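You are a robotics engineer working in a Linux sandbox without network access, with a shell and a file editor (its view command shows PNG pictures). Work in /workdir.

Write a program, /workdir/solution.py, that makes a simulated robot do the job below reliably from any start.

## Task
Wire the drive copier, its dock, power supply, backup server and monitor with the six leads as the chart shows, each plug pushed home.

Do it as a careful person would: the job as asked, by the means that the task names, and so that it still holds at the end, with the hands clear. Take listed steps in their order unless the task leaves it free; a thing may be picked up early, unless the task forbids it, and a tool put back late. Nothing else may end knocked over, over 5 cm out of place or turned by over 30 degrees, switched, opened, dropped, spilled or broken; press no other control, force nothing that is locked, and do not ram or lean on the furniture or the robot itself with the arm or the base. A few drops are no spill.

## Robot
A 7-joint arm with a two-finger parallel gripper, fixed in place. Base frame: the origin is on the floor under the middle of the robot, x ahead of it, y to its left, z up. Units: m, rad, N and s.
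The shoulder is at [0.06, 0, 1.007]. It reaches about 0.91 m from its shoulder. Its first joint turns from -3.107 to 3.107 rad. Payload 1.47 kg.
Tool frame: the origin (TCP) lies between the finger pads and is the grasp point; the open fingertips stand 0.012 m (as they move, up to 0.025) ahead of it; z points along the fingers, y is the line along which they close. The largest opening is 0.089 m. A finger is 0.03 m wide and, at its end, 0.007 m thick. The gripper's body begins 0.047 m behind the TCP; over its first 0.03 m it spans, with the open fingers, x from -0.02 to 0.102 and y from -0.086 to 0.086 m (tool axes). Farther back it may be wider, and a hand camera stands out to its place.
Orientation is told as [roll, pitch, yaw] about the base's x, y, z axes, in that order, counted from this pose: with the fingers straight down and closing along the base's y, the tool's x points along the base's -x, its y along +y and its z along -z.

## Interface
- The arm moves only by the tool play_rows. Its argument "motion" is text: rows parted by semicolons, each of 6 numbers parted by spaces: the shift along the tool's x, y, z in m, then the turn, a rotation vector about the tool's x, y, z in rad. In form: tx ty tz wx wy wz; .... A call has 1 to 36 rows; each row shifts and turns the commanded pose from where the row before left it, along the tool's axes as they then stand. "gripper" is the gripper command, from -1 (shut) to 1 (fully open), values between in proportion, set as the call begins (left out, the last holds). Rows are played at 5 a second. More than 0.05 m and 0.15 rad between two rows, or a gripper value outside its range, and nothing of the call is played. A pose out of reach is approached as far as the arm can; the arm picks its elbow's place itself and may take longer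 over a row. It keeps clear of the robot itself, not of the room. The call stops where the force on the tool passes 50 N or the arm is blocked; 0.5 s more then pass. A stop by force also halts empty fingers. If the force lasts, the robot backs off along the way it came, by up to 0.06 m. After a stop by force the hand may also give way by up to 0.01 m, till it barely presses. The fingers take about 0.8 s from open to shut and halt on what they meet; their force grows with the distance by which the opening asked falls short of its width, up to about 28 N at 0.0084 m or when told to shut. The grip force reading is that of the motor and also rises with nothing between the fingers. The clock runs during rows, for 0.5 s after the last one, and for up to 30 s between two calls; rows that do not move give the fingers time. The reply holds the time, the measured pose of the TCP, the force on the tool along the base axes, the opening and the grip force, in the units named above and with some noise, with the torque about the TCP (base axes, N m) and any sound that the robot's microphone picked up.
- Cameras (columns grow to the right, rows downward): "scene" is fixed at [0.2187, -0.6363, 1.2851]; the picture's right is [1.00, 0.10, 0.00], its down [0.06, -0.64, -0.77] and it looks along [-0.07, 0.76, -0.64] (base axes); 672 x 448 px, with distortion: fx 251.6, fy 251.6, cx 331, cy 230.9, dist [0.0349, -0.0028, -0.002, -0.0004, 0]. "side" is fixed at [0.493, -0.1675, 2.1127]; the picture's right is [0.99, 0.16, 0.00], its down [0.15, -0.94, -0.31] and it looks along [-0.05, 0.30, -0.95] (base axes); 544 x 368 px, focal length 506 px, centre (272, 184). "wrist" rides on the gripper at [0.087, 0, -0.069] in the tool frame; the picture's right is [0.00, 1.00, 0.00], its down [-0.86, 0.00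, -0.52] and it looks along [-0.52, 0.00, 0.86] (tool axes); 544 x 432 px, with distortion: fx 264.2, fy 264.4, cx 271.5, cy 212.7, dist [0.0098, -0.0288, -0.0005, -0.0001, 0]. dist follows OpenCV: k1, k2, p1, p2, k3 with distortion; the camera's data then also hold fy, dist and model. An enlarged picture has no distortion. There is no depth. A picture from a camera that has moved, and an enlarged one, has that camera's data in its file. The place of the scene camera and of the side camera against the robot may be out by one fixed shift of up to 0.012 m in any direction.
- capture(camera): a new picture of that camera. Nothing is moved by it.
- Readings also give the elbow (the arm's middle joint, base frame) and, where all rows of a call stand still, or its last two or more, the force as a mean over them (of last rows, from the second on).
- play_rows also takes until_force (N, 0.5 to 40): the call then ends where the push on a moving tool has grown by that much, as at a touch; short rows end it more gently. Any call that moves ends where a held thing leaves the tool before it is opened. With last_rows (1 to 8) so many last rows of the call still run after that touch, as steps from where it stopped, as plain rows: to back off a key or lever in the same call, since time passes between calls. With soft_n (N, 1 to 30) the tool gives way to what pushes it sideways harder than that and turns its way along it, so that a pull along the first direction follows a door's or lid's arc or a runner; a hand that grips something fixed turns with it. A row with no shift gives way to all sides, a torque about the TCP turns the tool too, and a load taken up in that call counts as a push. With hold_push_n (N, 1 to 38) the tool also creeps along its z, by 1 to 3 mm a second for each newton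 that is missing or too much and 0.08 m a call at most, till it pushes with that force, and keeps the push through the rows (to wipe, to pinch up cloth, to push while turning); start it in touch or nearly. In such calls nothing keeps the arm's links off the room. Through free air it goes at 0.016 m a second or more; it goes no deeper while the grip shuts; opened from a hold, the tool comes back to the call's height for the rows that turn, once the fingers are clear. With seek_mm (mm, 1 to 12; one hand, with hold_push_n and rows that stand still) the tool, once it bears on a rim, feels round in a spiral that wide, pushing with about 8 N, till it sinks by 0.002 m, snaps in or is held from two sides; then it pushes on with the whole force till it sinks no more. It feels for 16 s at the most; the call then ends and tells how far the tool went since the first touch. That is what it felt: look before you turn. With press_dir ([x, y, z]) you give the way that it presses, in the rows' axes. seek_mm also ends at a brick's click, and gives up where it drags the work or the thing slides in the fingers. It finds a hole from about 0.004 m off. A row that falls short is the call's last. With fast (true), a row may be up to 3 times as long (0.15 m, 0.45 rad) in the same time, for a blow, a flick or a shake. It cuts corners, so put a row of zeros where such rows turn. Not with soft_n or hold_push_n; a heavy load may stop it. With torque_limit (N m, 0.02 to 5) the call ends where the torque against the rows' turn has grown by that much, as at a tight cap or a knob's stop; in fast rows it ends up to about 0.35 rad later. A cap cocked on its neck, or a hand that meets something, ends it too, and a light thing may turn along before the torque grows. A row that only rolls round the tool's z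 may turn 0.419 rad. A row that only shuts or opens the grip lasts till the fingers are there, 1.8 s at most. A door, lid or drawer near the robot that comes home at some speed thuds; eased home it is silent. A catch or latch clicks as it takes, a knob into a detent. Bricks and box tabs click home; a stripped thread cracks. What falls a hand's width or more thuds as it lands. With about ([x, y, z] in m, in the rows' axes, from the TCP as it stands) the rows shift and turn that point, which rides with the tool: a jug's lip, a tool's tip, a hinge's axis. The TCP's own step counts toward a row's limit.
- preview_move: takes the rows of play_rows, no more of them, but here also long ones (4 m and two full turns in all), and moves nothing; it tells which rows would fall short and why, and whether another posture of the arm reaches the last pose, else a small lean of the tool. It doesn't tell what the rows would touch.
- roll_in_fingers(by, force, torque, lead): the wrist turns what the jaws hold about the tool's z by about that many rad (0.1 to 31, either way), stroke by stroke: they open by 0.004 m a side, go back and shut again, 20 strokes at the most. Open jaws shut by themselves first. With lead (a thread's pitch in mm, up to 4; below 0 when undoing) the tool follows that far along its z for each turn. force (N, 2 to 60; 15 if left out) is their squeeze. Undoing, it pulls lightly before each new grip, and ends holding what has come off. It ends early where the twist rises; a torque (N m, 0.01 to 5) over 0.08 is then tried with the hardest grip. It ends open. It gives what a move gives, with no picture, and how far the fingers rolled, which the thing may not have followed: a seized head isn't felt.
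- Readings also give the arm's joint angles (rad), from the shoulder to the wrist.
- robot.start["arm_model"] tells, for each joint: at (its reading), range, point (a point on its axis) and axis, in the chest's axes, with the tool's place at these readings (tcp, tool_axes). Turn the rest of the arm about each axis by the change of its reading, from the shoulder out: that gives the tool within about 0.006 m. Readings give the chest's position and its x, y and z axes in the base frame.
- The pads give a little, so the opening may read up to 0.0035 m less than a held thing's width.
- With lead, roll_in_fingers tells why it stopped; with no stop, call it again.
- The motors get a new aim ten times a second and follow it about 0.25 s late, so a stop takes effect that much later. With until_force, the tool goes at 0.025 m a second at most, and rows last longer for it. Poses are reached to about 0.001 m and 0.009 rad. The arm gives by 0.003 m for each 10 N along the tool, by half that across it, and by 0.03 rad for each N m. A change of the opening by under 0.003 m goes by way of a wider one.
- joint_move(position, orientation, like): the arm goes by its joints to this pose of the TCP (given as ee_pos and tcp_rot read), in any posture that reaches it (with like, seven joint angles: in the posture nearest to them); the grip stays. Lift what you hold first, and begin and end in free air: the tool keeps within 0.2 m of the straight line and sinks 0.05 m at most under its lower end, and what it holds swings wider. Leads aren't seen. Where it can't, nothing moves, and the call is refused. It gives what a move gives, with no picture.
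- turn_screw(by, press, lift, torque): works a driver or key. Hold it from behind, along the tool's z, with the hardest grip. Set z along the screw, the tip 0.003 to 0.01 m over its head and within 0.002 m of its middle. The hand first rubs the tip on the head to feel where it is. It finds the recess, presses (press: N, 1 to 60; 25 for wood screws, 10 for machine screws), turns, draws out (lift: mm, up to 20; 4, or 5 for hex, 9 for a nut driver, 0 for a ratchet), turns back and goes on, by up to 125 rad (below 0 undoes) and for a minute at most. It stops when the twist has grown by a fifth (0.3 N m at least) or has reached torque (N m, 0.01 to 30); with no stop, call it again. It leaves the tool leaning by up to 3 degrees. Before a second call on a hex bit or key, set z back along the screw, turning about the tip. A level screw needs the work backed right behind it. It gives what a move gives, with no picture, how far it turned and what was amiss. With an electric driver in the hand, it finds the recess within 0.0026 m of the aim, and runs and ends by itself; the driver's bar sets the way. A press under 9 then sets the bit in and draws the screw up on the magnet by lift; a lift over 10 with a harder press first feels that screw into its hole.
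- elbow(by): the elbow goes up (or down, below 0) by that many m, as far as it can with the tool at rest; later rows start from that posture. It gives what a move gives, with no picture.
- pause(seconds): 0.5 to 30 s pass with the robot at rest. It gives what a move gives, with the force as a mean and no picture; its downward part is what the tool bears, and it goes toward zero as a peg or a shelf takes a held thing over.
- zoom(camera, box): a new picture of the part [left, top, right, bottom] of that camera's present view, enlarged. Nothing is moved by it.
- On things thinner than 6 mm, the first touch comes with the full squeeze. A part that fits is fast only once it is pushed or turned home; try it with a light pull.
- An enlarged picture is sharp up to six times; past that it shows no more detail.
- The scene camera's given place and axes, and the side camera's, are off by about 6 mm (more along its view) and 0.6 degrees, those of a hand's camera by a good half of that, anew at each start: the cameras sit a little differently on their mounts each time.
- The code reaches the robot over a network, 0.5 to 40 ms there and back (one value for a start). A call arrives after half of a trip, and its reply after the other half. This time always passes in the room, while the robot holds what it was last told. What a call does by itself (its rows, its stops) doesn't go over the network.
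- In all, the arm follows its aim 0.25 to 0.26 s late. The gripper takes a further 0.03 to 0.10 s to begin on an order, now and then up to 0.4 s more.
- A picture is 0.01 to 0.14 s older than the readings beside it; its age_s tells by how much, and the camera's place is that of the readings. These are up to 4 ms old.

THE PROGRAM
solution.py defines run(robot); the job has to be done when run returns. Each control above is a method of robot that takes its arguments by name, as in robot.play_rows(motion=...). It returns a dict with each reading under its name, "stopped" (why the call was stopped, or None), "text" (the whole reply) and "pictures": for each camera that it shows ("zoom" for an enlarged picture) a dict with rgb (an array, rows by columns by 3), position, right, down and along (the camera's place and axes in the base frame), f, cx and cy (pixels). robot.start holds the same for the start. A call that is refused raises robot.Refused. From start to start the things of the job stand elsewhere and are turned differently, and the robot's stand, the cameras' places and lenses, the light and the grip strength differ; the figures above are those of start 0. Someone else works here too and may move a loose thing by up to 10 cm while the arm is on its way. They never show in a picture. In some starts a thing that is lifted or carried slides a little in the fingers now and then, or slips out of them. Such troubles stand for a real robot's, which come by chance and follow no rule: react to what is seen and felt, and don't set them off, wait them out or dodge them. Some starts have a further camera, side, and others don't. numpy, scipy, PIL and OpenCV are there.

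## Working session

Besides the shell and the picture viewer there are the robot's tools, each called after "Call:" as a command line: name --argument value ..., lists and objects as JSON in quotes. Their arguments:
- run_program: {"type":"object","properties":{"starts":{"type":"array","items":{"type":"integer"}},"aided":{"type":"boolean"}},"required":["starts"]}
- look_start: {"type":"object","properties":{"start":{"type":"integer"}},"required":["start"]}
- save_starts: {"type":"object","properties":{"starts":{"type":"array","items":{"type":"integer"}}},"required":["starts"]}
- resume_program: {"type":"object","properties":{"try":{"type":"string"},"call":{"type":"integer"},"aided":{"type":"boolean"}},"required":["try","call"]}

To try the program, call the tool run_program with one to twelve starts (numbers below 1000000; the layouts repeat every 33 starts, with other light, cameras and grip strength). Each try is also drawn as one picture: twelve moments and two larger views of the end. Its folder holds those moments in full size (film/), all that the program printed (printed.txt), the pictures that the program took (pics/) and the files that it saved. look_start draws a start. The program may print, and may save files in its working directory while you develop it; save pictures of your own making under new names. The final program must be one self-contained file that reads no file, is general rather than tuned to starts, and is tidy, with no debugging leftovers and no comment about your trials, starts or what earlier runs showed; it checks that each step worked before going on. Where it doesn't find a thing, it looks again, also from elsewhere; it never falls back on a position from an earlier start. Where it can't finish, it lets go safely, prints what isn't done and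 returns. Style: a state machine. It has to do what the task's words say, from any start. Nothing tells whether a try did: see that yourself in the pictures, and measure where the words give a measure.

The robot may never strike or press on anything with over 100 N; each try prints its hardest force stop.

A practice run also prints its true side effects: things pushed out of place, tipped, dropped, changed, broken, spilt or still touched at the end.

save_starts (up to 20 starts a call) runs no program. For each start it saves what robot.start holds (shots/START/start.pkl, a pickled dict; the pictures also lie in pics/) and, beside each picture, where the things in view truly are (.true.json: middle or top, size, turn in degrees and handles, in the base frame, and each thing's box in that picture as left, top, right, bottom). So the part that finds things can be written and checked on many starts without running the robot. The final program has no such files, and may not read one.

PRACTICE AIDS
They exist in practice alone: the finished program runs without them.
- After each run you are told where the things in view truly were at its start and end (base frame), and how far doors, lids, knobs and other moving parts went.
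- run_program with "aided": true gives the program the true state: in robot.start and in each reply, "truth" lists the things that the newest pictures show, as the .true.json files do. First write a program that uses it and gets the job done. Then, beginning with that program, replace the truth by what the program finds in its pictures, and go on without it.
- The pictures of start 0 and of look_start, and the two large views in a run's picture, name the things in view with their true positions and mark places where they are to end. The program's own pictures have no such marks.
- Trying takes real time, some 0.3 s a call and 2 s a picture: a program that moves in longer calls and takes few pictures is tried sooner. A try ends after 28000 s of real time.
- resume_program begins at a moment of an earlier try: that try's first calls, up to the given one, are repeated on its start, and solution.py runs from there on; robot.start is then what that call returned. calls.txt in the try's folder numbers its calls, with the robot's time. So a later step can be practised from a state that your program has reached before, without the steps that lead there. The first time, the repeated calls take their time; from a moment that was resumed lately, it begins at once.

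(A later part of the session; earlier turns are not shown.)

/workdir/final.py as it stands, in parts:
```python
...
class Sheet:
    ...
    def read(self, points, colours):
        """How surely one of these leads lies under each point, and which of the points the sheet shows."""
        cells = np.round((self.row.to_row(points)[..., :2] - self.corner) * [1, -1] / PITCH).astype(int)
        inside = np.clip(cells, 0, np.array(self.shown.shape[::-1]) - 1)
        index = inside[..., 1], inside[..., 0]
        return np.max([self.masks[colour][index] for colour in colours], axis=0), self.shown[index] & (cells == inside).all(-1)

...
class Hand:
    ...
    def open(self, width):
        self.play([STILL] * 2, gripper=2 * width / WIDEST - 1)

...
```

```bash
cd /workdir && cat src/c_plugs.py src/d_hand.py
```

```text
# ---------------------------------------------------------------- the leads and their plugs

# The chart: each lead's two sockets, the left one first.
CHART = {
    "red": (("dock", "OLD"), ("copier", "SOURCE")),
    "green": (("dock", "NEW"), ("copier", "TARGET")),
    "white": (("dock", "POWER"), ("supply", "DOCK")),
    "black": (("supply", "COPIER"), ("copier", "POWER")),
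    "yellow": (("copier", "NETWORK"), ("server", "NETWORK")),
    "purple": (("copier", "SCREEN"), ("monitor", "SCREEN")),
}
HUES = {"red": (2, 22), "yellow": (60, 30), "green": (138, 42), "purple": (272, 30)}

# Each kind of plug: its body's width, height and rounding, and the length of its metal tip.
PLUGS = {"usb": (0.017, 0.011, 0.0015, 0.009), "barrel": (0.012, 0.012, 0.0036, 0.010),
         "network": (0.015, 0.013, 0.0015, 0.013), "video": (0.021, 0.011, 0.0015, 0.009)}
HALF_BODY, CABLE = 0.014, 0.004
BENCH_EDGE, BENCH_ENDS = -0.29, (-0.595, 0.565)
PITCH = 0.001

# How far a plug may be from where it is expected, in its own axes: shifts, then turns.
SKETCHED = np.array([0.004, 0.004, 0.0005, 0.02, 0.02, 0.20])
LYING = np.array([0.004, 0.004, 0.002, 0.06, 0.10, 0.15])
PROPPED = np.array([0.004, 0.004, 0.004, 0.25, 0.20, 0.15])
SLIDING = np.array([0.004, 0.0007, 0.004, 0.01, 0.12, 0.015])
SEATED = np.array([0.003, 0.001, 0.0005, 0.03, 0.08, 0.12])


def other_leads(colour):
    return [other for other in CHART if other != colour]


def ramp(values, low, high):
    return np.clip((values - low) / (high - low), 0, 1)


def tint(rgb, colour):
    """How saturated the pixels are in a lead's hue."""
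    hue, saturation, value = cv2.split(cv2.cvtColor(rgb.astype(np.float32), cv2.COLOR_RGB2HSV))
    middle, spread = HUES[colour]
    return saturation * value / (value + 15) * ramp(np.abs((hue - middle + 180) % 360 - 180), spread, 0.6 * spread)


class Plug:
    """A plug's body: its middle and its axes (toward the tip, to the left, up)."""

    def __init__(self, colour, middle, axes):
        self.colour, self.middle, self.axes, self.fit = colour, middle, axes, 0.0
        device, label = CHART[colour][0]
        self.width, self.height, self.rounding, self.tip = PLUGS[DEVICES[device][3][label][0]]

    @property
    def on_side(self):
        return self.height > self.width

    @property
    def is_square(self):
        return self.height == self.width

    @property
    def yaw(self):
        return yaw_of(self.axes[:, 0])

    @property
    def pitch(self):
        return np.arcsin(self.axes[2, 0])

    @property
    def roll(self):
        return np.arctan2(self.axes[2, 1], self.axes[2, 2])

    def at(self, middle, axes):
        """The same plug at another pose."""
        moved = copy(self)
        moved.middle, moved.axes = middle, axes
        return moved

    def rolled(self):
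        """The same plug with its width and height exchanged."""
        other = copy(self)
        other.width, other.height = self.height, self.width
        return other

    def upright(self):
        """The same pose, told by the face that is nearest to the top."""
        quarters = round(self.roll / (np.pi / 2))
        return (self.rolled() if quarters % 2 else self).at(self.middle, self.axes @ turn([-quarters * np.pi / 2, 0, 0]))

    def resting_height(self, axes):
        """How high the middle is when the plug touches the bench at this attitude."""
        return -min((self.hull() @ axes[2]).min(), (HALF_BODY + self.tip) * axes[2, 0] - 0.002)

    def hull(self):
        """Points on the rounded body, in its own axes."""
        signs = np.array(list(product((-1, 0, 1), repeat=3)), float)
        corners = signs[signs.all(1)] * ([HALF_BODY, self.width / 2, self.height / 2] - np.full(3, self.rounding))
        bulges = [self.rounding * s / np.linalg.norm(s) for s in signs if s.any()]
        return (corners[:, None] + bulges).reshape(-1, 3)

    def surroundings(self, reach):
        return self.middle + reach * np.array([[1, 1, 0], [1, -1, 0], [-1, 1, 0], [-1, -1, 0]])

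    def outline(self, view):
        """Points along the body's outline in a view (in its own axes), with the outward directions in the picture."""
        hull = self.hull()
        pixels = view.project(self.middle + hull @ self.axes.T).astype(np.float32)
        order = cv2.convexHull(pixels, returnPoints=False)[:, 0]
        order = np.r_[order, order[0]]
        steps = np.diff(pixels[order], axis=0)
        lengths = np.maximum(np.linalg.norm(steps, axis=1), 1e-6)
        run = np.r_[0, np.cumsum(lengths)]
        marks = (np.arange(80) + 0.5) / 80 * run[-1]
        points = np.array([np.interp(marks, run, values) for values in hull[order].T]).T
        edges = np.searchsorted(run, marks) - 1
        return points, (steps[:, ::-1] * [1, -1] / lengths[:, None])[edges]

    def contrast(self, view):
        """A picture that is higher on this plug than around it."""
        if self.colour in HUES:
            return 2 * tint(view.rgb, self.colour)
        if self.colour == "white":
            return np.log(view.rgb.min(2).astype(np.float32) + 10)
        return -0.7 * np.log(view.rgb.max(2).astype(np.float32) + 10)

    def edges(self, view, image, reach):
        """The outline's points that have an edge within reach: point, outward direction, the edge's pixel."""
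        size = view.pixel_size(self.middle)
        points, normals = self.outline(view)
        pixels = view.project(self.middle + points @ self.axes.T)
        parts = np.linspace(-1, 1, 61)
        probes = pixels[:, None] + parts[:, None] * (reach / size + 1) * normals[:, None]
        inner, outer = (cv2.remap(image, (probes + side * max(0.0003 / size, 1.0) * normals[:, None]).astype(np.float32),
                                  None, cv2.INTER_LINEAR, borderMode=cv2.BORDER_REPLICATE) for side in (-1, 1))
        best = np.arange(len(points)), ((inner - outer) * (1 - 0.3 * np.abs(parts))).argmax(1)
        sharp = ((inner - outer)[best] > 0.08) & view.shows(pixels, 2)
        return points[sharp], normals[sharp], probes[best][sharp]

    def refine(self, views, slack):
        """Fits the body's outline to the views. slack is how far it may shift and turn, in its own axes.

        Sets and gives the share of the outline that lies on an edge.
        """
        middle, axes, x = self.middle, self.axes, np.zeros(7)
        sizes = [view.pixel_size(middle) for view in views]
        images = [cv2.GaussianBlur(self.contrast(view), (0, 0), max(0.0002 / size, 0.6)) for view, size in zip(views, sizes)]

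        def misses(x):
            self.middle, self.axes = middle + axes @ (x[:3] * slack[:3]), axes @ turn(x[3:6] * slack[3:])
            return np.concatenate([(((view.project(self.middle + points @ self.axes.T) - pixels) * normals).sum(1) + x[6]) * size
                                   for view, size, (points, normals, pixels) in zip(views, sizes, edges)])

        for reach in (0.004, 0.003, 0.002, 0.001, 0.001):
            edges = [self.edges(view, image, reach) for view, image in zip(views, images)]
            noise = 0.2 * (reach + max(sizes))
            slopes = np.array([misses(x + 0.01 * unit) - misses(x) for unit in np.eye(7)]).T / 0.01
            for _ in range(4):
                errors = misses(x)
                weighted = slopes.T * 0.3 / (noise ** 2 + errors ** 2)
                x = x - np.linalg.solve(weighted @ slopes + np.eye(7), weighted @ errors + x)
            errors = misses(x)
        self.fit = np.sum(np.abs(errors) < 0.0004 + 0.3 * max(sizes)) / (80 * len(views))
        return self.fit

    def in_any_attitude(self, views, bench):
        """The plug as it fits the views best if its cable may have propped it up or rolled it over."""
        guesses, rolls = [], (0, 30, -30) if self.is_square else (0, 30, -30, 60, -60, 90)
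        for pitch, roll, lift in product((0, -18, -36, 15), rolls, (0.0, 0.008)):
            axes = level_axes(self.yaw, deg(pitch), deg(roll))
            middle = views[0].on_plane(views[0].project(self.middle), bench + (self.resting_height(axes) + lift) * UP, UP)[0]
            guesses.append(self.at(middle, axes))
            guesses[-1].refine(views, PROPPED)
        return max((guess.upright() for guess in guesses), key=lambda plug: plug.fit - 0.04 * (abs(plug.pitch) + abs(plug.roll)))


@cache
def plug_templates(width):
    """A lying plug from above at each bearing: positive on the body and the cable, negative beside them."""
    across, down = np.meshgrid(*[np.arange(-36, 37) * PITCH] * 2)
    templates = []
    for angle in np.arange(36) * np.pi / 18:
        x = across * np.cos(angle) - down * np.sin(angle)
        y = np.abs(across * np.sin(angle) + down * np.cos(angle)) - width / 2
        parts = ((0.75, (np.abs(x) < 0.013) & (y < -0.001)),
                 (0.25, (x < -0.014) & (x > -0.032) & (y < 0.002 - width / 2)),
                 (-0.4, (np.abs(x) < 0.014) & (y > 0.003) & (y < 0.007)),
                 (-0.3, (x > 0.019) & (x < 0.034) & (y < 0)),
                 (-0.3, (x < -0.019) & (x > -0.028) & (y > 0.005 - width / 2) & (y < 0.011 - width / 2)))
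        templates.append(sum(weight * part / part.sum() for weight, part in parts).astype(np.float32))
    return templates


def local_mean(rgb, counted, size, otherwise=128):
    """The mean colour of the counted pixels around each pixel."""
    weight = counted[..., None] * np.ones(3, np.float32)
    return (cv2.blur(rgb * weight, (size, size)) + 0.001 * (otherwise + 0.5)) / (cv2.blur(weight, (size, size)) + 0.001)


class Sheet:
    """The bench in front of the row as a view shows it, drawn from straight above, with a mask for each lead."""

    def __init__(self, view, row):
        self.view, self.row = view, row
        corners = row.to_row(view.on_plane(view.size * [[0, 0], [0, 1], [1, 0], [1, 1]], row.foot, UP))
        left, right = np.clip([corners[:, 0].min(), corners[:, 0].max()], *BENCH_ENDS)
        near, far = np.clip([corners[:, 1].min(), corners[:, 1].max()], BENCH_EDGE - 0.03, 0.0)
        places, depths = np.meshgrid(np.arange(left, right + 0.002, PITCH), np.arange(far, near - 0.002, -PITCH))
        self.corner = np.array([left, far])
        rgb, self.shown = view.sample(row.from_row(np.stack([places, depths, np.full_like(places, 0.006)], -1)))
        bench = self.shown & (depths > BENCH_EDGE + 0.004) & (depths < -0.006)
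        for place, _, _, _ in DEVICES.values():
            bench &= (np.abs(places - place) > 0.016) | (depths < -0.028)
        ground = cv2.medianBlur(np.where(bench[..., None], rgb, local_mean(rgb, bench, 91)).astype(np.uint8), 61)
        bare = bench & (np.abs(rgb / np.maximum(ground, 1) - 1.02).max(2) < 0.14)
        relative = rgb / local_mean(rgb, bare, 41, ground)
        self.masks = {colour: ramp(tint(150 * relative, colour), 0.12, 0.26) * self.shown for colour in HUES}
        plain = (bench | self.shown & (depths < BENCH_EDGE + 0.005)) * (1 - np.max(list(self.masks.values()), axis=0))
        self.masks["white"] = ramp(relative.min(2), 1.07, 1.18) * plain
        self.masks["black"] = cv2.morphologyEx(ramp(relative.max(2), 0.68, 0.48) * plain, cv2.MORPH_OPEN, np.ones((3, 3)))
        self.on_bench = depths > BENCH_EDGE + 0.004

    def read(self, points, colours):
        """How surely one of these leads lies under each point, and which of the points the sheet shows."""
        cells = np.round((self.row.to_row(points)[..., :2] - self.corner) * [1, -1] / PITCH).astype(int)
        inside = np.clip(cells, 0, np.array(self.shown.shape[::-1]) - 1)
        index = inside[..., 1], inside[..., 0]
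        return np.max([self.masks[colour][index] for colour in colours], axis=0), self.shown[index] & (cells == inside).all(-1)

    def outermost(self, colour):
        """The place at which a lead comes nearest to the bench's edge, as a plug that points outward; or None."""
        count, labels, sizes, _ = cv2.connectedComponentsWithStats((self.masks[colour] * self.on_bench > 0.7).astype(np.uint8))
        down, across = np.nonzero(np.isin(labels, [label for label in range(1, count) if sizes[label, cv2.CC_STAT_AREA] > 120]))
        if len(down) == 0:
            return None
        point = self.row.from_row(np.r_[self.corner + PITCH * np.array([across[-1], -down[-1]]), 0.006])
        ends = [Plug(colour, point + 0.018 * heading(yaw), level_axes(yaw)) for yaw in self.row.yaw + deg([180, 130, 230, 90, 270])]
        return max(ends, key=lambda end: len(trace([self], end)))

    def match(self, plug, mask, x, y):
        """A plug of this shape, fitted to the picture around a spot of its lead's padded mask; or None."""
        scores = np.array([cv2.matchTemplate(mask[y - 48:y + 49, x - 48:x + 49], template, cv2.TM_CCORR)
                           for template in plug_templates(plug.width)])
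        bearing, down, across = np.unravel_index(scores.argmax(), scores.shape)
        if scores.max() < 0.5:
            return None
        middle = self.row.from_row(np.r_[self.corner + PITCH * np.array([x + across - 60, 60 - y - down]), 0.006])
        middle = self.view.on_plane(self.view.project(middle), self.row.foot + (plug.height / 2 + 0.0005) * UP, UP)[0]
        plug = plug.at(middle, level_axes(self.row.yaw - np.pi / 2 + bearing * np.pi / 18))
        plug.fit = scores.max() * plug.refine([self.view], SKETCHED)
        return plug

    def plugs(self, colour):
        """The plugs of a lead that seem to lie here, flat or on a side."""
        found, mask = [], np.pad(self.masks[colour].astype(np.float32), 48)
        mask = (mask + 3 * cv2.morphologyEx(mask, cv2.MORPH_CLOSE, np.ones((7, 7)))) / 4
        flat = Plug(colour, self.row.foot, np.eye(3))
        shapes = [flat, flat.rolled()] if flat.width - flat.height > 0.003 else [flat]
        solid = cv2.blur(mask, (9, 9))
        solid = cv2.GaussianBlur(solid, (0, 0), 4) * (solid > 0.7) * np.pad(self.on_bench, 48)
        for _ in range(10):
            _, fill, _, (x, y) = cv2.minMaxLoc(solid)
            if fill == 0:
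                break
            cv2.circle(solid, (x, y), 13, 0, -1)
            for shape in shapes:
                plug = self.match(shape, mask, x, y)
                if plug is not None:
                    found.append(plug)
                    if plug.fit > 0.75:
                        break
        return found


def distinct(plugs):
    """The plugs that fit well, the best first, without repeats."""
    kept = []
    for plug in sorted(plugs, key=lambda plug: -plug.fit):
        if plug.fit > 0.4 and all(np.linalg.norm(plug.middle - other.middle) > 0.012 + 0.01 * (plug.fit < 0.6) for other in kept):
            kept.append(plug)
    return kept


def cover(sheets, points, colours):
    """How surely one of these leads lies under each point, by the first of the sheets that shows it."""
    values = np.zeros(points.shape[:-1])
    for sheet in reversed(sheets):
        read, shown = sheet.read(points, colours)
        values[shown] = read[shown]
    return values


def trace(sheets, plug, length=0.4):
    """Points 5 mm apart along the cable behind a plug, as far as the sheets show it."""
    points, yaw, gap = [plug.middle - 0.018 * plug.axes[:, 0]], plug.yaw + np.pi, 0
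    swings = deg(np.arange(-40, 41, 5))
    feeler = np.array(list(product((0.004, 0.007, 0.010, 0.013), (-0.0015, 0, 0.0015), [0])))
    while len(points) < length / 0.005 and gap < 8:
        probes = points[-1] + np.array([feeler @ level_axes(yaw + swing).T for swing in swings])
        own, others = (cover(sheets, probes, colours).mean(1) for colours in ([plug.colour], other_leads(plug.colour)))
        best = np.argmax(own + 0.15 * others - 0.2 * np.abs(swings))
        yaw, gap = yaw + swings[best], gap + 1 if own[best] < 0.35 else 0
        points.append(points[-1] + 0.005 * heading(yaw))
    points = np.array(points[:len(points) - gap])
    points[:, 2] = sheets[0].row.foot[2] + CABLE / 2
    return points


def entanglement(sheets, plug):
    """From 0 to 1: how surely a cable lies over a plug or just behind it, where the fingers would trap it."""
    tail = trace(sheets, plug, 0.045)
    knots = np.r_[[plug.middle + 0.012 * plug.axes[:, 0]], tail]
    run = np.r_[0, np.cumsum(np.linalg.norm(np.diff(knots, axis=0), axis=1))]
    spine = np.array([np.interp(np.arange(0, run[-1], 0.001), run, values) for values in knots.T]).T
    flanks = [spine + side * (plug.width / 2 + 0.004) * plug.axes[:, 1] for side in (-1, 1)]
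    bare = 1 - cover(sheets, spine, [plug.colour])
    over = [min(np.convolve(cover(sheets, spine, [colour]) * bare, np.ones(3) / 3).max(),
                max(cover(sheets, flank, [colour]).max() for flank in flanks)) for colour in other_leads(plug.colour)]
    sides = [plug.middle + np.arange(-0.014, 0.024, 0.001)[:, None] * plug.axes[:, 0]
             + side * (plug.width / 2 + 0.005) * plug.axes[:, 1] for side in (-1, 1)]
    across = [min(cover(sheets, side, [colour]).max() for side in sides) * (0.8 if colour == plug.colour else 0.3) for colour in CHART]
    return float(max(ramp(np.array(over), 0.3, 0.7).max(), *across))


# ---------------------------------------------------------------- the arm

STILL = np.zeros(6)
WIDEST = 0.089
FREE_HEIGHT = USUAL_BENCH + 0.18


class Hand:
    """The arm, its gripper and its camera, with the readings of the last call."""

    def __init__(self, robot):
        self.robot, self.chain, self.sounds = robot, Chain(robot.start), ""
        self.note(robot.start)
        self.camera = View(robot.start["pictures"]["wrist"])
        self.camera_shift = self.axes.T @ (self.camera.origin - self.position)
        self.camera_axes = self.axes.T @ self.camera.axes
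        self.mount = np.zeros(6)

    def note(self, reply):
        self.reply, self.width, self.joints = reply, reply["width"], np.array(reply["joint angles"])
        self.position, self.axes = np.array(reply["ee_pos"]), axes_of_reading(reply["tcp_rot"])
        self.sounds += "".join(line for line in reply.get("text", "").splitlines() if line.startswith("heard"))
        return reply

    def heard(self, sound):
        """Whether this sound was heard since the last time that was asked."""
        before, self.sounds = self.sounds, self.sounds.replace(sound, "")
        return before != self.sounds

    def is_at(self, position, axes, slack=0.003):
        return np.linalg.norm(position - self.position) < slack and np.linalg.norm(turn_vector(axes.T @ self.axes)) < 0.04

    def play(self, rows, **options):
        for first in range(0, len(rows), 36):
            motion = "; ".join(" ".join(f"{value:.6f}" for value in row) for row in rows[first:first + 36])
            if self.note(self.robot.play_rows(motion=motion, **options))["stopped"]:
                break
        return self.reply

    def move(self, position, axes=None, step=0.04, still=1, **options):
        """Goes along a straight line, mending a miss once, and tells whether it got there."""
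        axes = self.axes if axes is None else axes
        for _ in range(2):
            shift, twist = position - self.position, turn_vector(self.axes.T @ axes)
            count = int(max(np.linalg.norm(shift) / step, np.linalg.norm(twist) / 0.14)) + 1
            rows = [np.r_[(self.axes @ turn(twist * i / count)).T @ shift, twist] / count for i in range(count)]
            if self.play(rows + [STILL] * still, **options)["stopped"] or self.is_at(position, axes):
                break
        return self.is_at(position, axes, 0.005)

    def joint_move(self, joints):
        position, axes = self.chain.forward(joints)[:2]
        try:
            self.note(self.robot.joint_move(position=position.tolist(), orientation=reading_of_axes(axes).tolist(),
                                            like=joints.tolist()))
        except self.robot.Refused:
            return False
        return self.is_at(position, axes, 0.01)

    def rise(self, height):
        if self.position[2] < height - 0.01:
            self.move(np.r_[self.position[:2], height], still=0)

    def swing_to(self, joints):
        """Goes into a posture from above, and tells whether it got there. A wide swing goes higher if it can."""
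        position, axes = self.chain.forward(joints)[:2]
        for height in FREE_HEIGHT + np.array([0.06, 0.0] if np.abs(joints - self.joints).max() > 2 else [0.0]):
            over = self.chain.follow(joints, [(np.r_[position[:2], max(height, position[2])], axes)])
            if over is not None:
                self.rise(height)
                return self.joint_move(over) and (position[2] > height - 0.002 or self.move(position, axes, still=0))
        return False

    def swing(self, position, axes, postures=None):
        """Goes through free air to a pose, in a roomy posture; tells whether it got there."""
        postures = list(self.chain.postures(position, axes)) if postures is None else postures
        postures = sorted(postures, key=lambda q: np.sum((q - self.joints) ** 2) + 2 * np.sum(q[[2, 4]] ** 2))
        if any(self.swing_to(joints) for joints in postures[:4]):
            return True
        between = (self.position + position) / 2 - self.chain.shoulder
        rest = np.array([yaw_of(between), -0.2, 0.0, 2.1, 0.0, 1.2, 0.0])
        return bool(postures) and self.swing_to(rest) and self.swing_to(postures[0])

    def open(self, width):
        self.play([STILL] * 2, gripper=2 * width / WIDEST - 1)

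    def settle(self):
        self.note(self.robot.pause(seconds=0.5))

    def pose_for_camera(self, origin, axes):
        return origin - axes @ self.camera_shift, axes

    def perch(self, target, distance, yaws, tilts, has_room=lambda position, axes: True):
        """Puts the camera where it has the target in the clear part of its picture; tells whether it could."""
        for tilt, yaw in product(tilts, yaws):
            axes = hand_axes(yaw, tilt)
            pose = self.pose_for_camera(target - distance * axes @ self.camera_axes @ [0.0, -0.3, 1.0], axes)
            if has_room(*pose) and self.swing(*pose):
                self.settle()
                return True
        return False

    def look(self, points=None):
        """A view from the hand: the whole picture, or enlarged around the points."""
        if points is None:
            return View(self.robot.capture(camera="wrist")["pictures"]["wrist"], self.mount)
        self.camera.given_origin = self.position + self.axes @ self.camera_shift
        self.camera.given_axes = self.axes @ self.camera_axes
        self.camera.set_mount(self.mount)
        pixels = self.camera.project(points)
        low = np.clip(pixels.min(0), 0, self.camera.size - 60)
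        box = np.r_[low, np.clip(pixels.max(0), low + 60, self.camera.size)].astype(int).tolist()
        return View(self.robot.zoom(camera="wrist", box=box)["pictures"]["zoom"], self.mount)
```

```bash
cd /workdir && cat src/e_survey.py src/f_plan.py
```

```text
# ---------------------------------------------------------------- finding the bench

def find_copier(hand):
    """Looks down from ever new bearings till the copier's whole outline is in view; None if it never is."""
    shoulder = hand.chain.shoulder
    spot = spot_copier([View(picture) for picture in hand.robot.start["pictures"].values()], shoulder)
    sweep = [shoulder + 0.55 * heading(yaw) for yaw in deg([0, 50, -50, 100, -100])]
    for target in ([] if spot is None else [spot]) + sweep:
        for _ in range(3):
            yaw = yaw_of(target - shoulder)
            if not hand.perch(np.r_[target[:2], USUAL_BENCH], 0.39, [yaw], deg([33, 20, 45])):
                break
            view = hand.look()
            target = spot_copier([view], shoulder)
            if target is None:
                break
            copier = fit_copier(view, target, yaw)
            if copier is not None:
                return copier
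    return None


def view_front(hand, device, side, steep):
    """Adds a close view of a device's front, from its left (side 1) or its right (side -1)."""
    target = device.foot + 0.04 * UP
    bearing = device.yaw + np.clip(wrap(yaw_of(target - hand.chain.shoulder) - device.yaw), -0.3, 0.3)
    for tilt, elevation, aside in deg([(54, 42, 22), (46, 46, 22), (38, 54, 22), (34, 56, 32), (38, 54, 5)])[2 * steep:]:
        yaw = bearing - side * aside
        origin = target + 0.235 * (np.sin(elevation) * UP - np.cos(elevation) * heading(yaw))
        if hand.swing(*hand.pose_for_camera(origin, hand_axes(yaw, tilt))):
            hand.settle()
            device.views.append(hand.look([target + across * (device.width / 2 + 0.025) * device.right + rise * UP
                                           for across in (-1, 1) for rise in (-0.05, 0.05)]))
            return


def map_fronts(hand, copier):
    """All devices with their sockets measured, or None. It also calibrates the hand's camera."""
    devices = []
    for index, name in enumerate(("copier", "supply", "dock", "server", "monitor")):
        device = Device(name, copier.foot + DEVICES[name][0] * copier.right, copier.yaw) if devices else copier
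        for side, steep in ((1, index % 2), (-1, 1 - index % 2), (1, 1 - index % 2), (-1, index % 2)):
            view_front(hand, device, side, steep)
            if len(device.views) >= 2 and search_front(device, 0.025, 0.0 if devices else deg(9)) > 0.4:
                break
        else:
            return None
        devices.append(device)
        adjust(devices[:1], hand.mount, 0.004)
    for reach in (0.005, 0.003, 0.002):
        hand.mount, misses = adjust(devices, hand.mount, reach)
    return {device.name: device for device in devices} if max(misses.values()) < 0.0015 else None


# ---------------------------------------------------------------- grasps and ways

PAD_END = np.array([0.0, 0.0, 0.0245])
CARRY_HEIGHT, CARRY_DEPTH = 0.060, -0.090
DRAG_HEIGHT = 0.015
TIPPING, OVERROLL, OVERROLL_HEIGHT = deg(50), deg(105), 0.12


@cache
def hand_points(opening):
    """Points on the hand's surface in the tool's axes: pads, fingers, links, knuckles, body, wrist, camera."""
    half = opening / 2
    parts = ((-0.015, 0.015, half + 0.007, 0.012, 0.0245), (-0.015, 0.015, half + 0.007, -0.010, 0.012),
             (-0.011, 0.011, half + 0.0145, -0.014, 0.014), (-0.011, 0.011, half + 0.019, -0.028, -0.014),
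             (-0.018, 0.018, 0.053 + 0.45 * opening, -0.050, -0.035), (-0.022, 0.032, 0.053, -0.080, -0.047),
             (-0.040, 0.045, 0.053, -0.160, -0.080), (-0.042, 0.042, 0.042, -0.300, -0.160), (0.070, 0.104, 0.016, -0.100, -0.052))
    points = []
    for back, front, side, top, end in parts:
        low, high = np.array([back, -side, top]), np.array([front, side, end])
        spacing = 0.006 if top > 0 else 0.013 if top > -0.1 else 0.03
        box = np.array(list(product(*(np.linspace(a, b, int((b - a) / spacing) + 2) for a, b in zip(low, high)))))
        points.append(box[(np.isclose(box, low) | np.isclose(box, high)).any(1)])
    return np.concatenate(points)


class Room:
    """What the hand keeps clear of: the devices and seated plugs as boxes in the row's frame, and loose plugs."""

    def __init__(self, row, seated_places, loose):
        boxes = [(-0.46, 0.025, 0, -0.30, 0.12, 0.128), (0.26, 0.05, 0, 0.47, 0.15, 0.28), (-0.7, 0.13, 0, 0.7, 0.4, 0.4)]
        for place, width, _, _ in DEVICES.values():
            boxes += [(place - width / 2, 0, 0, place + width / 2, BOX_DEPTH, BOX_HEIGHT),
                      (place - 0.012, -0.023, 0, place + 0.012, 0, 0.006)]
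        boxes += [(place - 0.009, -0.045, 0.028, place + 0.009, 0, 0.040) for place in seated_places]
        self.row, self.low, self.high, self.loose = row, np.array(boxes)[:, :3], np.array(boxes)[:, 3:], loose

    def clearance(self, position, axes, opening):
        """The hand's distance from the nearest thing, up to 0.03."""
        points = position + hand_points(round(opening, 3)) @ axes.T
        local = self.row.to_row(points)
        near = ((self.low < local.max(0) + 0.03) & (self.high > local.min(0) - 0.03)).all(1)
        gaps = [np.maximum(self.low[near] - local[:, None], local[:, None] - self.high[near]).reshape(-1, 3)]
        gaps += [np.abs((points - plug.middle) @ plug.axes) - [HALF_BODY + 0.003, plug.width / 2 - 0.001, plug.height / 2]
                 for plug in self.loose if np.linalg.norm(plug.middle - position) < 0.1]
        return np.sqrt(np.min(np.sum(np.maximum(np.concatenate(gaps), 0) ** 2, -1), initial=0.03 ** 2))

    def is_passable(self, start, end, opening):
        """Whether the hand has room on the straight way between two poses."""
        twist = turn_vector(start[1].T @ end[1])
        return all(self.clearance(start[0] + part * (end[0] - start[0]), start[1] @ turn(part * twist), opening) > 0.0025
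                   for part in (0.2, 0.4, 0.6, 0.8))

    def aloft(self, point):
        """The place over a point at which a plug is carried."""
        place, depth, _ = self.row.to_row(point)
        return self.row.from_row(np.array([place, min(depth, CARRY_DEPTH), CARRY_HEIGHT]))


def between_pads(plug, position, axes, along=0.0):
    """A plug in the tool's axes, as pads that close on it at a place along it will leave it: centred and square."""
    ahead = axes.T @ plug.axes[:, 0] * [1, 0, 1]
    ahead /= np.linalg.norm(ahead)
    left = np.array([0.0, np.sign(axes[:, 1] @ plug.axes[:, 1]), 0.0])
    hold = axes.T @ (plug.middle + along * plug.axes[:, 0] - position) * [1, 0, 1]
    return plug.at(hold - along * ahead, np.array([ahead, left, np.cross(ahead, left)]).T)


def pose_holding(held, middle, axes):
    """The tool's pose that puts the held plug at a pose."""
    tool = axes @ held.axes.T
    return middle - tool @ held.middle, tool


def way_aloft(room, held, position, axes, middle, goal_axes):
    """The tool's poses that lift a held plug and bring it over a goal."""
    lifted = room.aloft(position + axes @ held.middle) - axes @ held.middle
    return [(position + 0.015 * UP, axes), (lifted, axes), pose_holding(held, room.aloft(middle), goal_axes)]


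def way_down(held, place):
    """The tool's poses that lower a held plug to just over a place. One that is to tip over is first rolled well past
    its face, so that the twist in its cable won't stand it up again."""
    rolls = np.sign(place.roll) * np.array([0.0, OVERROLL, TIPPING]) if place.on_side else []
    return ([pose_holding(held, place.middle + OVERROLL_HEIGHT * UP, level_axes(place.yaw, 0, roll)) for roll in rolls]
            + [pose_holding(held, place.middle + 0.015 * UP, place.axes)])


Style = namedtuple("Style", "cost direct tilt skew roll flipped along play")


def pad_lead(tilt):
    """How far the middle of the pads' hold on a lying plug is ahead of the middle of their ends."""
    return 0.003 / np.tan(tilt) - 0.003 * np.tan(tilt) - 0.015 * np.cos(tilt) if tilt > deg(25) else -0.015 * tilt


def plug_styles():
    """The ways to hold a plug, the plainest first. A direct one leaves its nose free for a socket."""
    styles = []
    for tilt, skew, roll, flipped, play in product((45, 38, 30, 53, 60, 15, 0, -15), (0, 12, -12, 24, -24, 36, -36),
                                                   (0, 8, -8), (False, True), (0.010, 0.006)):
        if roll and (abs(skew) in (12, 36) or tilt in (38, 53)):
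            continue
        cost = 0.02 * abs(tilt - 45) + 0.05 * abs(skew) + 0.2 * abs(roll) + 0.3 * flipped + 100 * (0.010 - play)
        holds = [(False, along, 2.0 + 60 * abs(along)) for along in ((0.0,) if skew else (0.0, -0.007, 0.007))]
        if tilt > 25 and abs(skew) < 30 and not roll and not flipped:
            foremost = 0.011 - 0.015 * np.cos(deg(tilt)) + pad_lead(deg(tilt))
            holds += [(True, foremost, 0.0), (True, foremost - 0.003, 0.4)]
        styles += [Style(cost + extra, direct, *deg([tilt, skew, roll]), flipped, along, play) for direct, along, extra in holds]
    return sorted(styles)


PLUG_STYLES = plug_styles()
PLAIN_STYLES = [style for style in PLUG_STYLES if style.direct and style.skew == 0 and style.cost < 0.35]
TIPPING_STYLES = sorted(style._replace(cost=style.cost - 2.9 + 4 * abs(style.tilt)) for style in PLUG_STYLES if not style.direct)
CABLE_STYLES = sorted(Style(0.01 * abs(tilt - 15), False, deg(tilt), 0, 0, flipped, 0, 0.011)
                      for tilt in (15, 0, 30, 45, -15) for flipped in (False, True))


class Grasp:
    """A way to take a lying plug, or a stretch of cable, by its sides. The hand leans with a plug that is propped up."""

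    def __init__(self, plug, style, bench_height):
        self.plug, self.style, self.cost, self.postures = plug, style, style.cost, None
        roll = np.clip(plug.roll, -deg(15), deg(15)) * (abs(plug.roll) > deg(6) and not plug.is_square)
        frame = level_axes(plug.yaw, plug.pitch * (abs(plug.pitch) > deg(8)), roll)
        across = plug.width + (plug.height - 2 * plug.rounding) * abs(np.sin(plug.roll - roll))
        self.opening = across * np.cos(style.skew) + 2 * HALF_BODY * abs(np.sin(style.skew)) + style.play
        yaw = style.skew + np.pi * style.flipped
        self.axes = frame @ hand_axes(yaw, style.tilt, style.roll)
        shift = style.along * plug.axes[:, 0] - pad_lead(style.tilt) * frame @ heading(yaw) - self.axes @ PAD_END
        points = shift + hand_points(round(self.opening, 3)) @ self.axes.T
        outward = frame @ level_axes(yaw, 0, style.roll)[:, 2]
        depth = 0.001 if plug.on_side else plug.height / 2 - 0.0005
        rise = max((-depth - (points @ frame[:, 2]).min()) / np.cos(style.roll),
                   (bench_height + 0.0015 - plug.middle[2] - points[:, 2].min()) / outward[2])
        self.position = plug.middle + shift + rise * outward
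        points = hand_points(round(self.opening, 3))
        self.headroom = self.position[2] + (points[points[:, 2] < -0.03] @ self.axes[2]).min() - bench_height
        self.held = between_pads(plug, self.position, self.axes, style.along)

    def as_it_is(self, hand, held):
        """This grasp as the hand has it now."""
        grasp = copy(self)
        grasp.position, grasp.axes, grasp.postures, grasp.held = hand.position, hand.axes, [hand.joints], held
        return grasp

    def clutter(self, sheets, bench_height):
        """How surely a cable lies where the pads come down and close, from 0 to 1."""
        sides = np.arange(self.plug.width / 2 + 0.0015, self.opening / 2 + 0.008, 0.0015)
        local = np.array(list(product(np.linspace(-0.016, 0.016, 17), np.r_[sides, -sides], (0.0245, 0.019, 0.012))))
        points = self.position + local @ self.axes.T
        aside = np.abs((points - self.plug.middle) @ self.plug.axes[:, 1]) - self.plug.width / 2
        own = cover(sheets, points, [self.plug.colour]) * (aside > 0.005)
        others = cover(sheets, points, other_leads(self.plug.colour)) * (aside > 0.001)
        weights = np.interp(points[:, 2] - bench_height, (0.005, 0.008, 0.016, 0.030), (1, 0.35, 0.2, 0))
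        return np.sort(np.maximum(own, others) * weights)[-10:].mean()


def trailing(cable, pulls):
    """Where a cable's first point comes to as its last point is drawn along the bench, for each pull."""
    points = np.repeat(cable[:, None], len(pulls), axis=1)
    links = np.linalg.norm(np.diff(cable, axis=0), axis=1)
    for _ in range(8):
        points[-1] += pulls / 8
        for index in reversed(range(len(links))):
            slack = points[index] - points[index + 1]
            points[index] = points[index + 1] + slack * np.minimum(links[index] / np.linalg.norm(slack, axis=1), 1)[:, None]
    return points[0] + np.exp(-links.sum() / 0.06) * (cable[0] + pulls - points[0])


# joints is the posture over the grasp. The plug then goes to its socket, or to a resting place, or is drawn by its cable.
Plan = namedtuple("Plan", "grasp joints socket_axes place pull", defaults=[None] * 3)


class Planner:
    """Plans the next step on a loose plug's way to its socket. failed lists where grasps of its lead went wrong,
    and rests where it was laid down before."""

    def __init__(self, chain, room, sheets, plug, socket, failed, rests):
        self.chain, self.room, self.sheets, self.plug = chain, room, sheets, plug
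        self.socket, self.failed, self.rests = socket, failed, rests
        self.row, self.bench_height = room.row, room.row.foot[2]

    def grasps(self, thing, styles, limit):
        """Yields the grasps for which the hand has room, the best first, up to a cost."""
        waiting, near_devices = [], self.row.to_row(thing.middle)[1] > -0.08
        askew = 0 if thing.is_square else max(abs(thing.roll) - deg(15), 0) / (1 + len(self.rests))
        for index, style in enumerate(takewhile(lambda style: style.cost <= limit, styles)):
            while waiting and waiting[0][0] <= style.cost:
                yield heappop(waiting)[2]
            if style.roll and not near_devices:
                continue
            grasp = Grasp(thing, style, self.bench_height)
            clearance = self.room.clearance(grasp.position, grasp.axes, grasp.opening)
            if clearance > 0.0025 and grasp.headroom > 0.018:
                grasp.cost += 150 * max(0.008 - clearance, 0) + 5 * grasp.clutter(self.sheets, self.bench_height)
                grasp.cost += 12 * askew * style.direct
                grasp.cost += sum(2 * np.exp(-np.linalg.norm(grasp.position - position) / 0.008) for position in self.failed)
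                heappush(waiting, (grasp.cost, index, grasp))
        yield from (grasp for cost, _, grasp in sorted(waiting) if cost <= limit)

    def posture_for(self, grasp, poses):
        """A posture over a grasp from which the arm can take it and go through the poses, or None."""
        for joints in grasp.postures or self.chain.postures(np.r_[grasp.position[:2], FREE_HEIGHT], grasp.axes):
            if self.chain.follow(joints, [(grasp.position, grasp.axes)] + poses) is not None:
                return joints
        return None

    def posture_to_carry(self, grasp, middle, axes, last):
        way = way_aloft(self.room, grasp.held, grasp.position, grasp.axes, middle, axes)
        return self.posture_for(grasp, way + last) if self.room.is_passable(*way[1:], self.plug.width) else None

    def to_socket(self, grasp):
        """The plan that pushes the plug home with this grasp, or None."""
        middle = self.socket - HALF_BODY * self.row.inward
        toward_arm = np.sign(wrap(yaw_of(self.socket - self.chain.shoulder) - self.row.yaw))
        for skew in deg([0, 3, 6]):
            axes = level_axes(self.row.yaw + toward_arm * skew) @ turn([0, -deg(2 + skew / deg(2)), 0])
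            home = pose_holding(grasp.held, middle, axes)
            if (self.chain.spare_reach(*home) > (0.012 if skew < deg(5) else 0.003)
                    and self.room.clearance(*home, grasp.plug.width + 0.008) > 0.001):
                joints = self.posture_to_carry(grasp, middle, axes, [home])
                return None if joints is None else Plan(grasp, joints, socket_axes=axes)
        return None

    def crowding(self, middles, axes):
        """How hard it would be to take the plug if it lay at each of these places."""
        patch = np.array(list(product(np.arange(-0.040, 0.029, 0.002), np.arange(-0.022, 0.023, 0.002), [0])))
        weights = np.where(np.abs(patch[:, 0]) < 0.017, 1.0, 0.3 * (np.abs(patch[:, 1]) < 0.009))
        points, colour = middles[:, None] + patch @ axes.T, self.plug.colour
        clutter = np.maximum(cover(self.sheets, points, other_leads(colour)), 0.15 * cover(self.sheets, points, [colour])) @ weights
        places, depths, _ = self.row.to_row(middles).T
        outside = np.maximum(np.maximum(depths + 0.10, -0.221 - depths), np.maximum(-0.52 - places, places - 0.40))
        return (np.minimum(clutter / 10, 3 + clutter / 100) + 100 * np.maximum(outside, 0)
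                + sum(6 * ramp(np.linalg.norm(middles - other.middle, axis=1), 0.06, 0.035) for other in self.room.loose))

    def crossing(self, start, shifts):
        """How surely each of these ways leads over the plug's own cable, which would throw a loop in it."""
        points = start + np.linspace(0, 1, 60)[:, None] * shifts[:, None]
        return (cover(self.sheets, points, [self.plug.colour]) * (np.linalg.norm(points - start, axis=2) > 0.03)).max(1)

    @cached_property
    def resting_places(self):
        """Poses at which the plug could lie flat to be taken anew, the best first.

        A plug on its side is drawn straight ahead of its cable, since a bend behind it would keep it from tipping.
        """
        plug, flat = self.plug, self.plug.rolled() if self.plug.on_side else self.plug
        spots = product(np.arange(-0.5, 0.35, 0.015), np.arange(-0.22, -0.10, 0.015), [flat.height / 2])
        middles = self.row.from_row(np.array(list(spots)))
        reach = np.linalg.norm(plug.middle - self.socket) / 2 + 0.15
        middles = middles[np.linalg.norm(middles - (plug.middle + self.socket) / 2, axis=1) < reach]
        ways = (8 * np.linalg.norm(middles - plug.middle, axis=1) + 5 * np.linalg.norm(middles - self.socket, axis=1)
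                + self.crossing(plug.middle, middles - plug.middle)
                + sum(ramp(np.linalg.norm(middles - rest, axis=1), 0.07, 0.02) for rest in self.rests))
        cable = trace(self.sheets, plug, 0.13)
        spans, places = middles - cable[-1], []
        for swing in deg(np.arange(-150, 181, 30) if plug.on_side else np.arange(-60, 91, 30)):
            axes = level_axes(self.row.yaw + swing)
            costs = self.crowding(middles, axes) + ways + 0.3 * abs(swing)
            if plug.on_side and len(cable) > 8:
                costs += 30 * np.linalg.norm(spans - (0.005 * len(cable) + 0.03) * axes[:, 0], axis=1)
            places += [(cost, flat.at(middle, axes)) for cost, middle in zip(costs, middles)]
        roomy = (place for _, place in sorted(places, key=lambda place: place[0])
                 if min(self.chain.spare_reach(place.middle, hand_axes(place.yaw + swing, deg(53))) for swing in (0, 0.4)) > 0.03)
        return list(islice(roomy, 150))

    def tipped(self, grasp, place, sway):
        """The pose at which a plug held on its side is let go so that it tips over onto its face."""
        axes = level_axes(place.yaw, 0, sway * TIPPING)
        position, tool = pose_holding(grasp.held, place.middle, axes)
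        lowest = min(position[2] + (hand_points(round(grasp.opening, 3)) @ tool[2]).min() - 0.002,
                     place.middle[2] + (self.plug.hull() @ axes[2]).min())
        return self.plug.at(place.middle + (self.bench_height - lowest) * UP, axes)

    def to_rest(self, grasp, sway):
        """The plan that tips the plug onto its face, or lays it down where a direct grasp can take it on; or None."""
        refused = []
        for place in self.resting_places:
            if any(place.yaw == other.yaw and np.linalg.norm(place.middle - other.middle) < 0.06 for other in refused):
                continue
            rest = self.tipped(grasp, place, sway) if self.plug.on_side else place
            way = way_down(grasp.held, rest) + [pose_holding(grasp.held, rest.middle, rest.axes)]
            if min(self.chain.spare_reach(*pose) for pose in way) < 0.01:
                continue
            if min(self.room.clearance(*pose, grasp.opening) for pose in way) > (0.02 if self.plug.on_side else 0.008):
                joints = self.posture_to_carry(grasp, place.middle, place.axes, way)
                if joints is not None and (self.plug.on_side
                                           or any(self.to_socket(Grasp(place, style, self.bench_height)) for style in PLAIN_STYLES)):
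                    return Plan(grasp, joints, place=rest)
            refused.append(place)
            if len(refused) > 7:
                break
        return None

    def by_body(self, limit, sway):
        """How to take the plug to its socket or else to a resting place, or None. sway is the way to tip it."""
        hopeless = set()
        limit -= 4.5 * entanglement(self.sheets, self.plug)
        for grasp in self.grasps(self.plug, TIPPING_STYLES if self.plug.on_side else PLUG_STYLES, limit):
            kind = grasp.style[1:6]
            if kind in hopeless or self.chain.spare_reach(grasp.position, grasp.axes) < 0.005:
                continue
            hopeless.add(kind)
            if self.posture_for(grasp, []) is not None:
                plan = self.to_socket(grasp) if grasp.style.direct else self.to_rest(grasp, sway)
                if plan is not None:
                    return plan
        return None

    def by_cable(self, overhang=0.0):
        """How to draw the plug into the open by its cable, or None. overhang is how far it may hang over the bench's edge."""
        plug, cable, options = self.plug, trace(self.sheets, self.plug), []
        pulls = np.array([(length + overhang) * heading(yaw) + 0.4 * overhang * UP
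                          for length in (0.05, 0.08, 0.11, 0.15) for yaw in np.arange(16) * np.pi / 8])
        tethered = self.row.to_row(cable[-1])[1] > -0.08
        for index in range(4, len(cable) - 2, 2):
            stretch = plug.at(cable[index], level_axes(yaw_of(cable[index - 2] - cable[index + 2])))
            stretch.width = stretch.height = CABLE
            seen = cover(self.sheets, cable[index - 1:index + 2], [plug.colour]).min() > 0.3
            if not seen or self.row.to_row(stretch.middle)[1] < BENCH_EDGE + 0.012:
                continue
            ends = trailing(np.r_[[plug.middle - overhang * self.row.inward], cable[:index + 1:2]], pulls)
            strain = np.linalg.norm(stretch.middle + pulls - cable[-1], axis=1) - 0.005 * (len(cable) - index)
            costs = (self.crowding(ends, plug.axes) + 4 * np.linalg.norm(ends - self.socket, axis=1) + 0.04 * index
                     + 4 * ramp(np.linalg.norm(ends - plug.middle, axis=1), 0.05, 0.015) + ramp(pulls @ stretch.axes[:, 0], 0, 0.05)
                     + 100 * np.maximum(BENCH_EDGE + 0.05 - self.row.to_row(stretch.middle + pulls)[:, 1], 0)
                     + 5 * np.linalg.norm(pulls, axis=1) + self.crossing(stretch.middle, pulls) + 30 * tethered * np.maximum(strain, 0))
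            room = self.row.to_row(stretch.middle + pulls)[:, 1] < -0.03
            options += [(grasp.cost + costs[best], grasp, pulls[best])
                        for grasp in self.grasps(stretch, CABLE_STYLES, 5) for best in np.argsort(costs - 99 * room)[:6]]
        for _, grasp, pull in sorted(options, key=lambda option: option[0]):
            start, end = ((grasp.position + DRAG_HEIGHT * UP + part * pull, grasp.axes) for part in (0, 1))
            down = grasp.position + pull * [1, 1, 0], grasp.axes
            if (min(self.chain.spare_reach(*pose) for pose in (start, down)) > 0.005
                    and self.room.is_passable(start, end, grasp.opening) and self.room.clearance(*down, grasp.opening) > 0.0025):
                joints = self.posture_for(grasp, [end, down])
                if joints is not None:
                    return Plan(grasp, joints, pull=pull)
        return None
```

```bash
cd /workdir && ./mk.sh final && awk '{ if (length($0)>130) n++; if (length($0)>m) m=length($0) } END {print n, m}' final.py && python3 - <<'E'
import ast,re,collections
src=open('final.py').read()
t=ast.parse(src)
names=set()
for n in ast.walk(t):
    if isinstance(n,(ast.FunctionDef,ast.ClassDef)): names.add(n.name)
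    if isinstance(n,ast.ImportFrom): names|={a.name for a in n.names}
    if isinstance(n,ast.Attribute) and isinstance(n.ctx,ast.Store): names.add(n.attr)
for n in t.body:
    if isinstance(n,ast.Assign):
        for x in ast.walk(n.targets[0]):
            if isinstance(x,ast.Name): names.add(x.id)
for k in sorted(names):
    if len(re.findall(r'\b'+k+r'\b',src))<2: print('unused',k)
# unused locals/args
for f in ast.walk(t):
    if isinstance(f,ast.FunctionDef):
        st={x.id for x in ast.walk(f) if isinstance(x,ast.Name) and isinstance(x.ctx,ast.Store)}|{a.arg for a in f.args.args}
        ld={x.id for x in ast.walk(f) if isinstance(x,ast.Name) and isinstance(x.ctx,ast.Load)}
        u=st-ld-{'_','self'}
        if u: print(f.name,u)
E
ls; cat src/x_job.py | head -80
```

```text
1698 solution.py
17 137
chk.sh
final.py
geo.py
kin.py
layouts.pkl
layouts.py
m.py
mk.sh
mkres.py
montage.py
p.py
picks.py
pics
pstat.py
pstat2.py
pushes.py
q.py
rows.pkl
runs
s.py
shots
solution.py
src
src_v1
src_v2
src_v3
src_v4
src_v5
src_v6
src_v7
start0
sub.py
t_bench.py
t_case.py
t_elb.py
t_elb2.py
t_find.py
t_follow.py
t_follow2.py
t_map.py
t_mask.py
t_o.py
t_plan.py
t_pose.py
t_ref.py
t_res.py
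t_seat.py
t_show.py
t_st.py
v
x_base.py
def _f(a,k=1e3,d=1): return '('+' '.join('%.*f'%(d,v*k) for v in np.ravel(a))+')'
def _pl(job,p):
    return '%s %s yaw %.0f pitch %.0f roll %.0f fit %.2f'%(p.colour,_f(job.row.to_row(p.middle)),np.degrees(wrap(p.yaw-job.row.yaw)),np.degrees(np.arcsin(p.axes[2,0])),np.degrees(np.arcsin(p.axes[2,1])),p.fit)+' side'*p.on_side
_mih=Job.measure_in_hand
def _m(self):
    r=_mih(self); h=self.held
    out('  = inhand vs held: d',_f(h.axes.T@(r.middle-h.middle)),'pitch %.1f'%-np.degrees(turn_vector(h.axes.T@r.axes)[1]),'fit %.2f'%r.fit,'w %.1f'%(1e3*self.hand.width)); return r
Job.measure_in_hand=_m
_ga=Job.plugs_at
def _g(self,d):
    r=_ga(self,d); out('  = gaps',d.name,' | '.join('%s %.1f y%.0f f%.2f'%(k[1],self.gap(k,p)*1e3,np.degrees(wrap(p.yaw-self.row.yaw)),p.fit) for k,p in r.items())); return r
Job.plugs_at=_g
_rh=Job.rock_home
def _r(self):
    p=self.plug_in_hand(); g=(self.plug_at_home(self.port).middle-p.middle)@self.row.inward; r=_rh(self); out('  = rock from %.1f'%(g*1e3),r); self.story+='k'; return r
Job.rock_home=_r
_bb=Planner.by_body
def _b(self,limit,sway):
    t=_tm.time(); r=_bb(self,limit,sway); e=entanglement(self.sheets,self.plug)
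    if e>0.1 or r is None: out('  = by_body limit %.1f tangle %.2f'%(limit,e),r is not None,'%.0fs'%(_tm.time()-t))
    return r
Planner.by_body=_b
def _truth(job,robot):
    T=getattr(robot,'truth',None)
    if not T: return ''
    T=[t for t in T if t['name']==job.plug.colour+' plug']
    if not T: return ''
    t=min(T,key=lambda t:np.linalg.norm(np.array(t['centre'])-job.plug.middle))
    return ' TRUE %s tilt %s'%(_f(job.row.to_row(np.array(t['centre']))),t.get('tilt'))
def _plan(job):
    pl=job.plan; g=pl.grasp; s=g.style
    out('  = plan tilt %.0f skew %.0f roll %.0f flip %d along %.0f open %.0f cost %.1f'%(*np.degrees([s.tilt,s.skew,s.roll]),s.flipped,1e3*s.along,1e3*g.opening,g.cost),
        'pull at %s by %s'%(_f(job.row.to_row(g.plug.middle)[:2],1e3,0),_f(job.row.to_row(job.row.foot+pl.pull)[:2],1e3,0)) if pl.pull is not None else 'direct' if pl.place is None else 'via '+_pl(job,pl.place))
RES=None
def _resume(robot):
    R=RES[min(RES,key=lambda t:abs(t-robot.start['time']))]
    st=dict(robot.start); st['pictures']=robot.capture(camera='wrist')['pictures']; st['arm_model']=R['model']; st['chest position']=R['chest']; robot.start=st
    job=Job(robot); job.hand.mount=np.array(R['mount']); c=Device('copier',R['foot'],R['yaw'])
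    job.devices={n:Device(n,*R['devs'][n]) if R['devs'] else Device(n,c.foot+DEVICES[n][0]*c.right,c.yaw) for n in DEVICES}; job.row=job.devices['copier']
    if R.get('map'):
        job.hand.mount=np.zeros(6); job.devices=map_fronts(job.hand,c); job.row=job.devices['copier']
    job.seated=set(R['seated'])
    job.plugged=set(job.seated)
    job.plan=None
    if R['only']:
        for port in PORTS:
            if PORTS[port][0]!=R['only']: job.tries[port]=99
    return job,R
def run(robot):
    robot=Spy(robot); marks=[]; t0=_tm.time(); k=-1; R={}
    if RES: job,R=_resume(robot); state=job.survey
    else: job=Job(robot); state=job.find_row
    job.story=''
    try:
        while state is not None:
            if R.get('only') and (k>=R['most'] and state.__name__=='grasp' or '+' in job.story and R['one']): break
            name=state.__name__; out('STATE',name,'#%d'%robot.n,'pic',len(_LOG),'real %.0f'%(_tm.time()-t0)); marks.append((name,len(_LOG),robot.n))
            state=state(); nxt=state and state.__name__; k+=name=='survey'
            if name=='survey' and nxt=='choose' or name=='search': out('  = loose',' | '.join('%s%s%.0f/%.2f'%(p.colour[0].upper() if p.on_side else p.colour[0],_f(job.row.to_row(p.middle)[:2],1e3,0),np.degrees(wrap(p.yaw-job.row.yaw)),p.fit) for ps in job.loose.values() for p in ps))
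            if name=='choose' and nxt=='inspect': out('  = chose',_pl(job,job.plug),job.port)
            if name=='choose' and nxt!='verify': job.story+=' %s%s'%(k,PORTS[job.port][0])
            if name in('search','choose') and nxt=='grasp': _plan(job)
            if name=='inspect':
                if nxt=='grasp': out('  = plug',_pl(job,job.plug),_truth(job,robot)); _plan(job)
                else: job.story+='?'; out('  = no plug or no plan',_pl(job,job.plug))
            if name=='rethink' and nxt=='carry': _plan(job)
            if name=='grasp' and nxt in('give_up','rethink'): out('  = grasp failed w %.1f dz %.1f'%(1e3*job.hand.width,1e3*(job.hand.position[2]-job.plan.grasp.position[2])))
            if name=='reseat': out('  = reseat',job.port,_pl(job,job.plug))
            if name=='push':
                p=job.plug_in_hand(); out('  = nose',_f(job.row.to_row(p.middle+HALF_BODY*p.axes[:,0])-job.row.to_row(job.socket(job.port))),'->',nxt)
            job.story+={'lay_down':'T' if job.plug and job.plug.on_side else 'L','release':'+','give_up':'x','put_back':'B','push':'p','pull_cable':'C','search':'S','verify':' V','reseat':'R','rethink':'~','find_row':'F'}.get(name,'')
    except Exception:
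        out(_tb.format_exc()); job.story+=' CRASH'
    out('STORY',len(job.seated),job.story); print(len(job.seated),re.sub(r' \d+\wp\+','.',job.story))
    for l in _LOG: l[2]['rgb']=cv2.imencode('.jpg',l[2]['rgb'],[1,95])[1]
    save(foot=job.row and job.row.foot,yaw=job.row and job.row.yaw,mount=job.hand.mount,marks=marks,devs=job.devices and {n:(d.foot.tolist(),float(d.yaw)) for n,d in job.devices.items()})
import re
```

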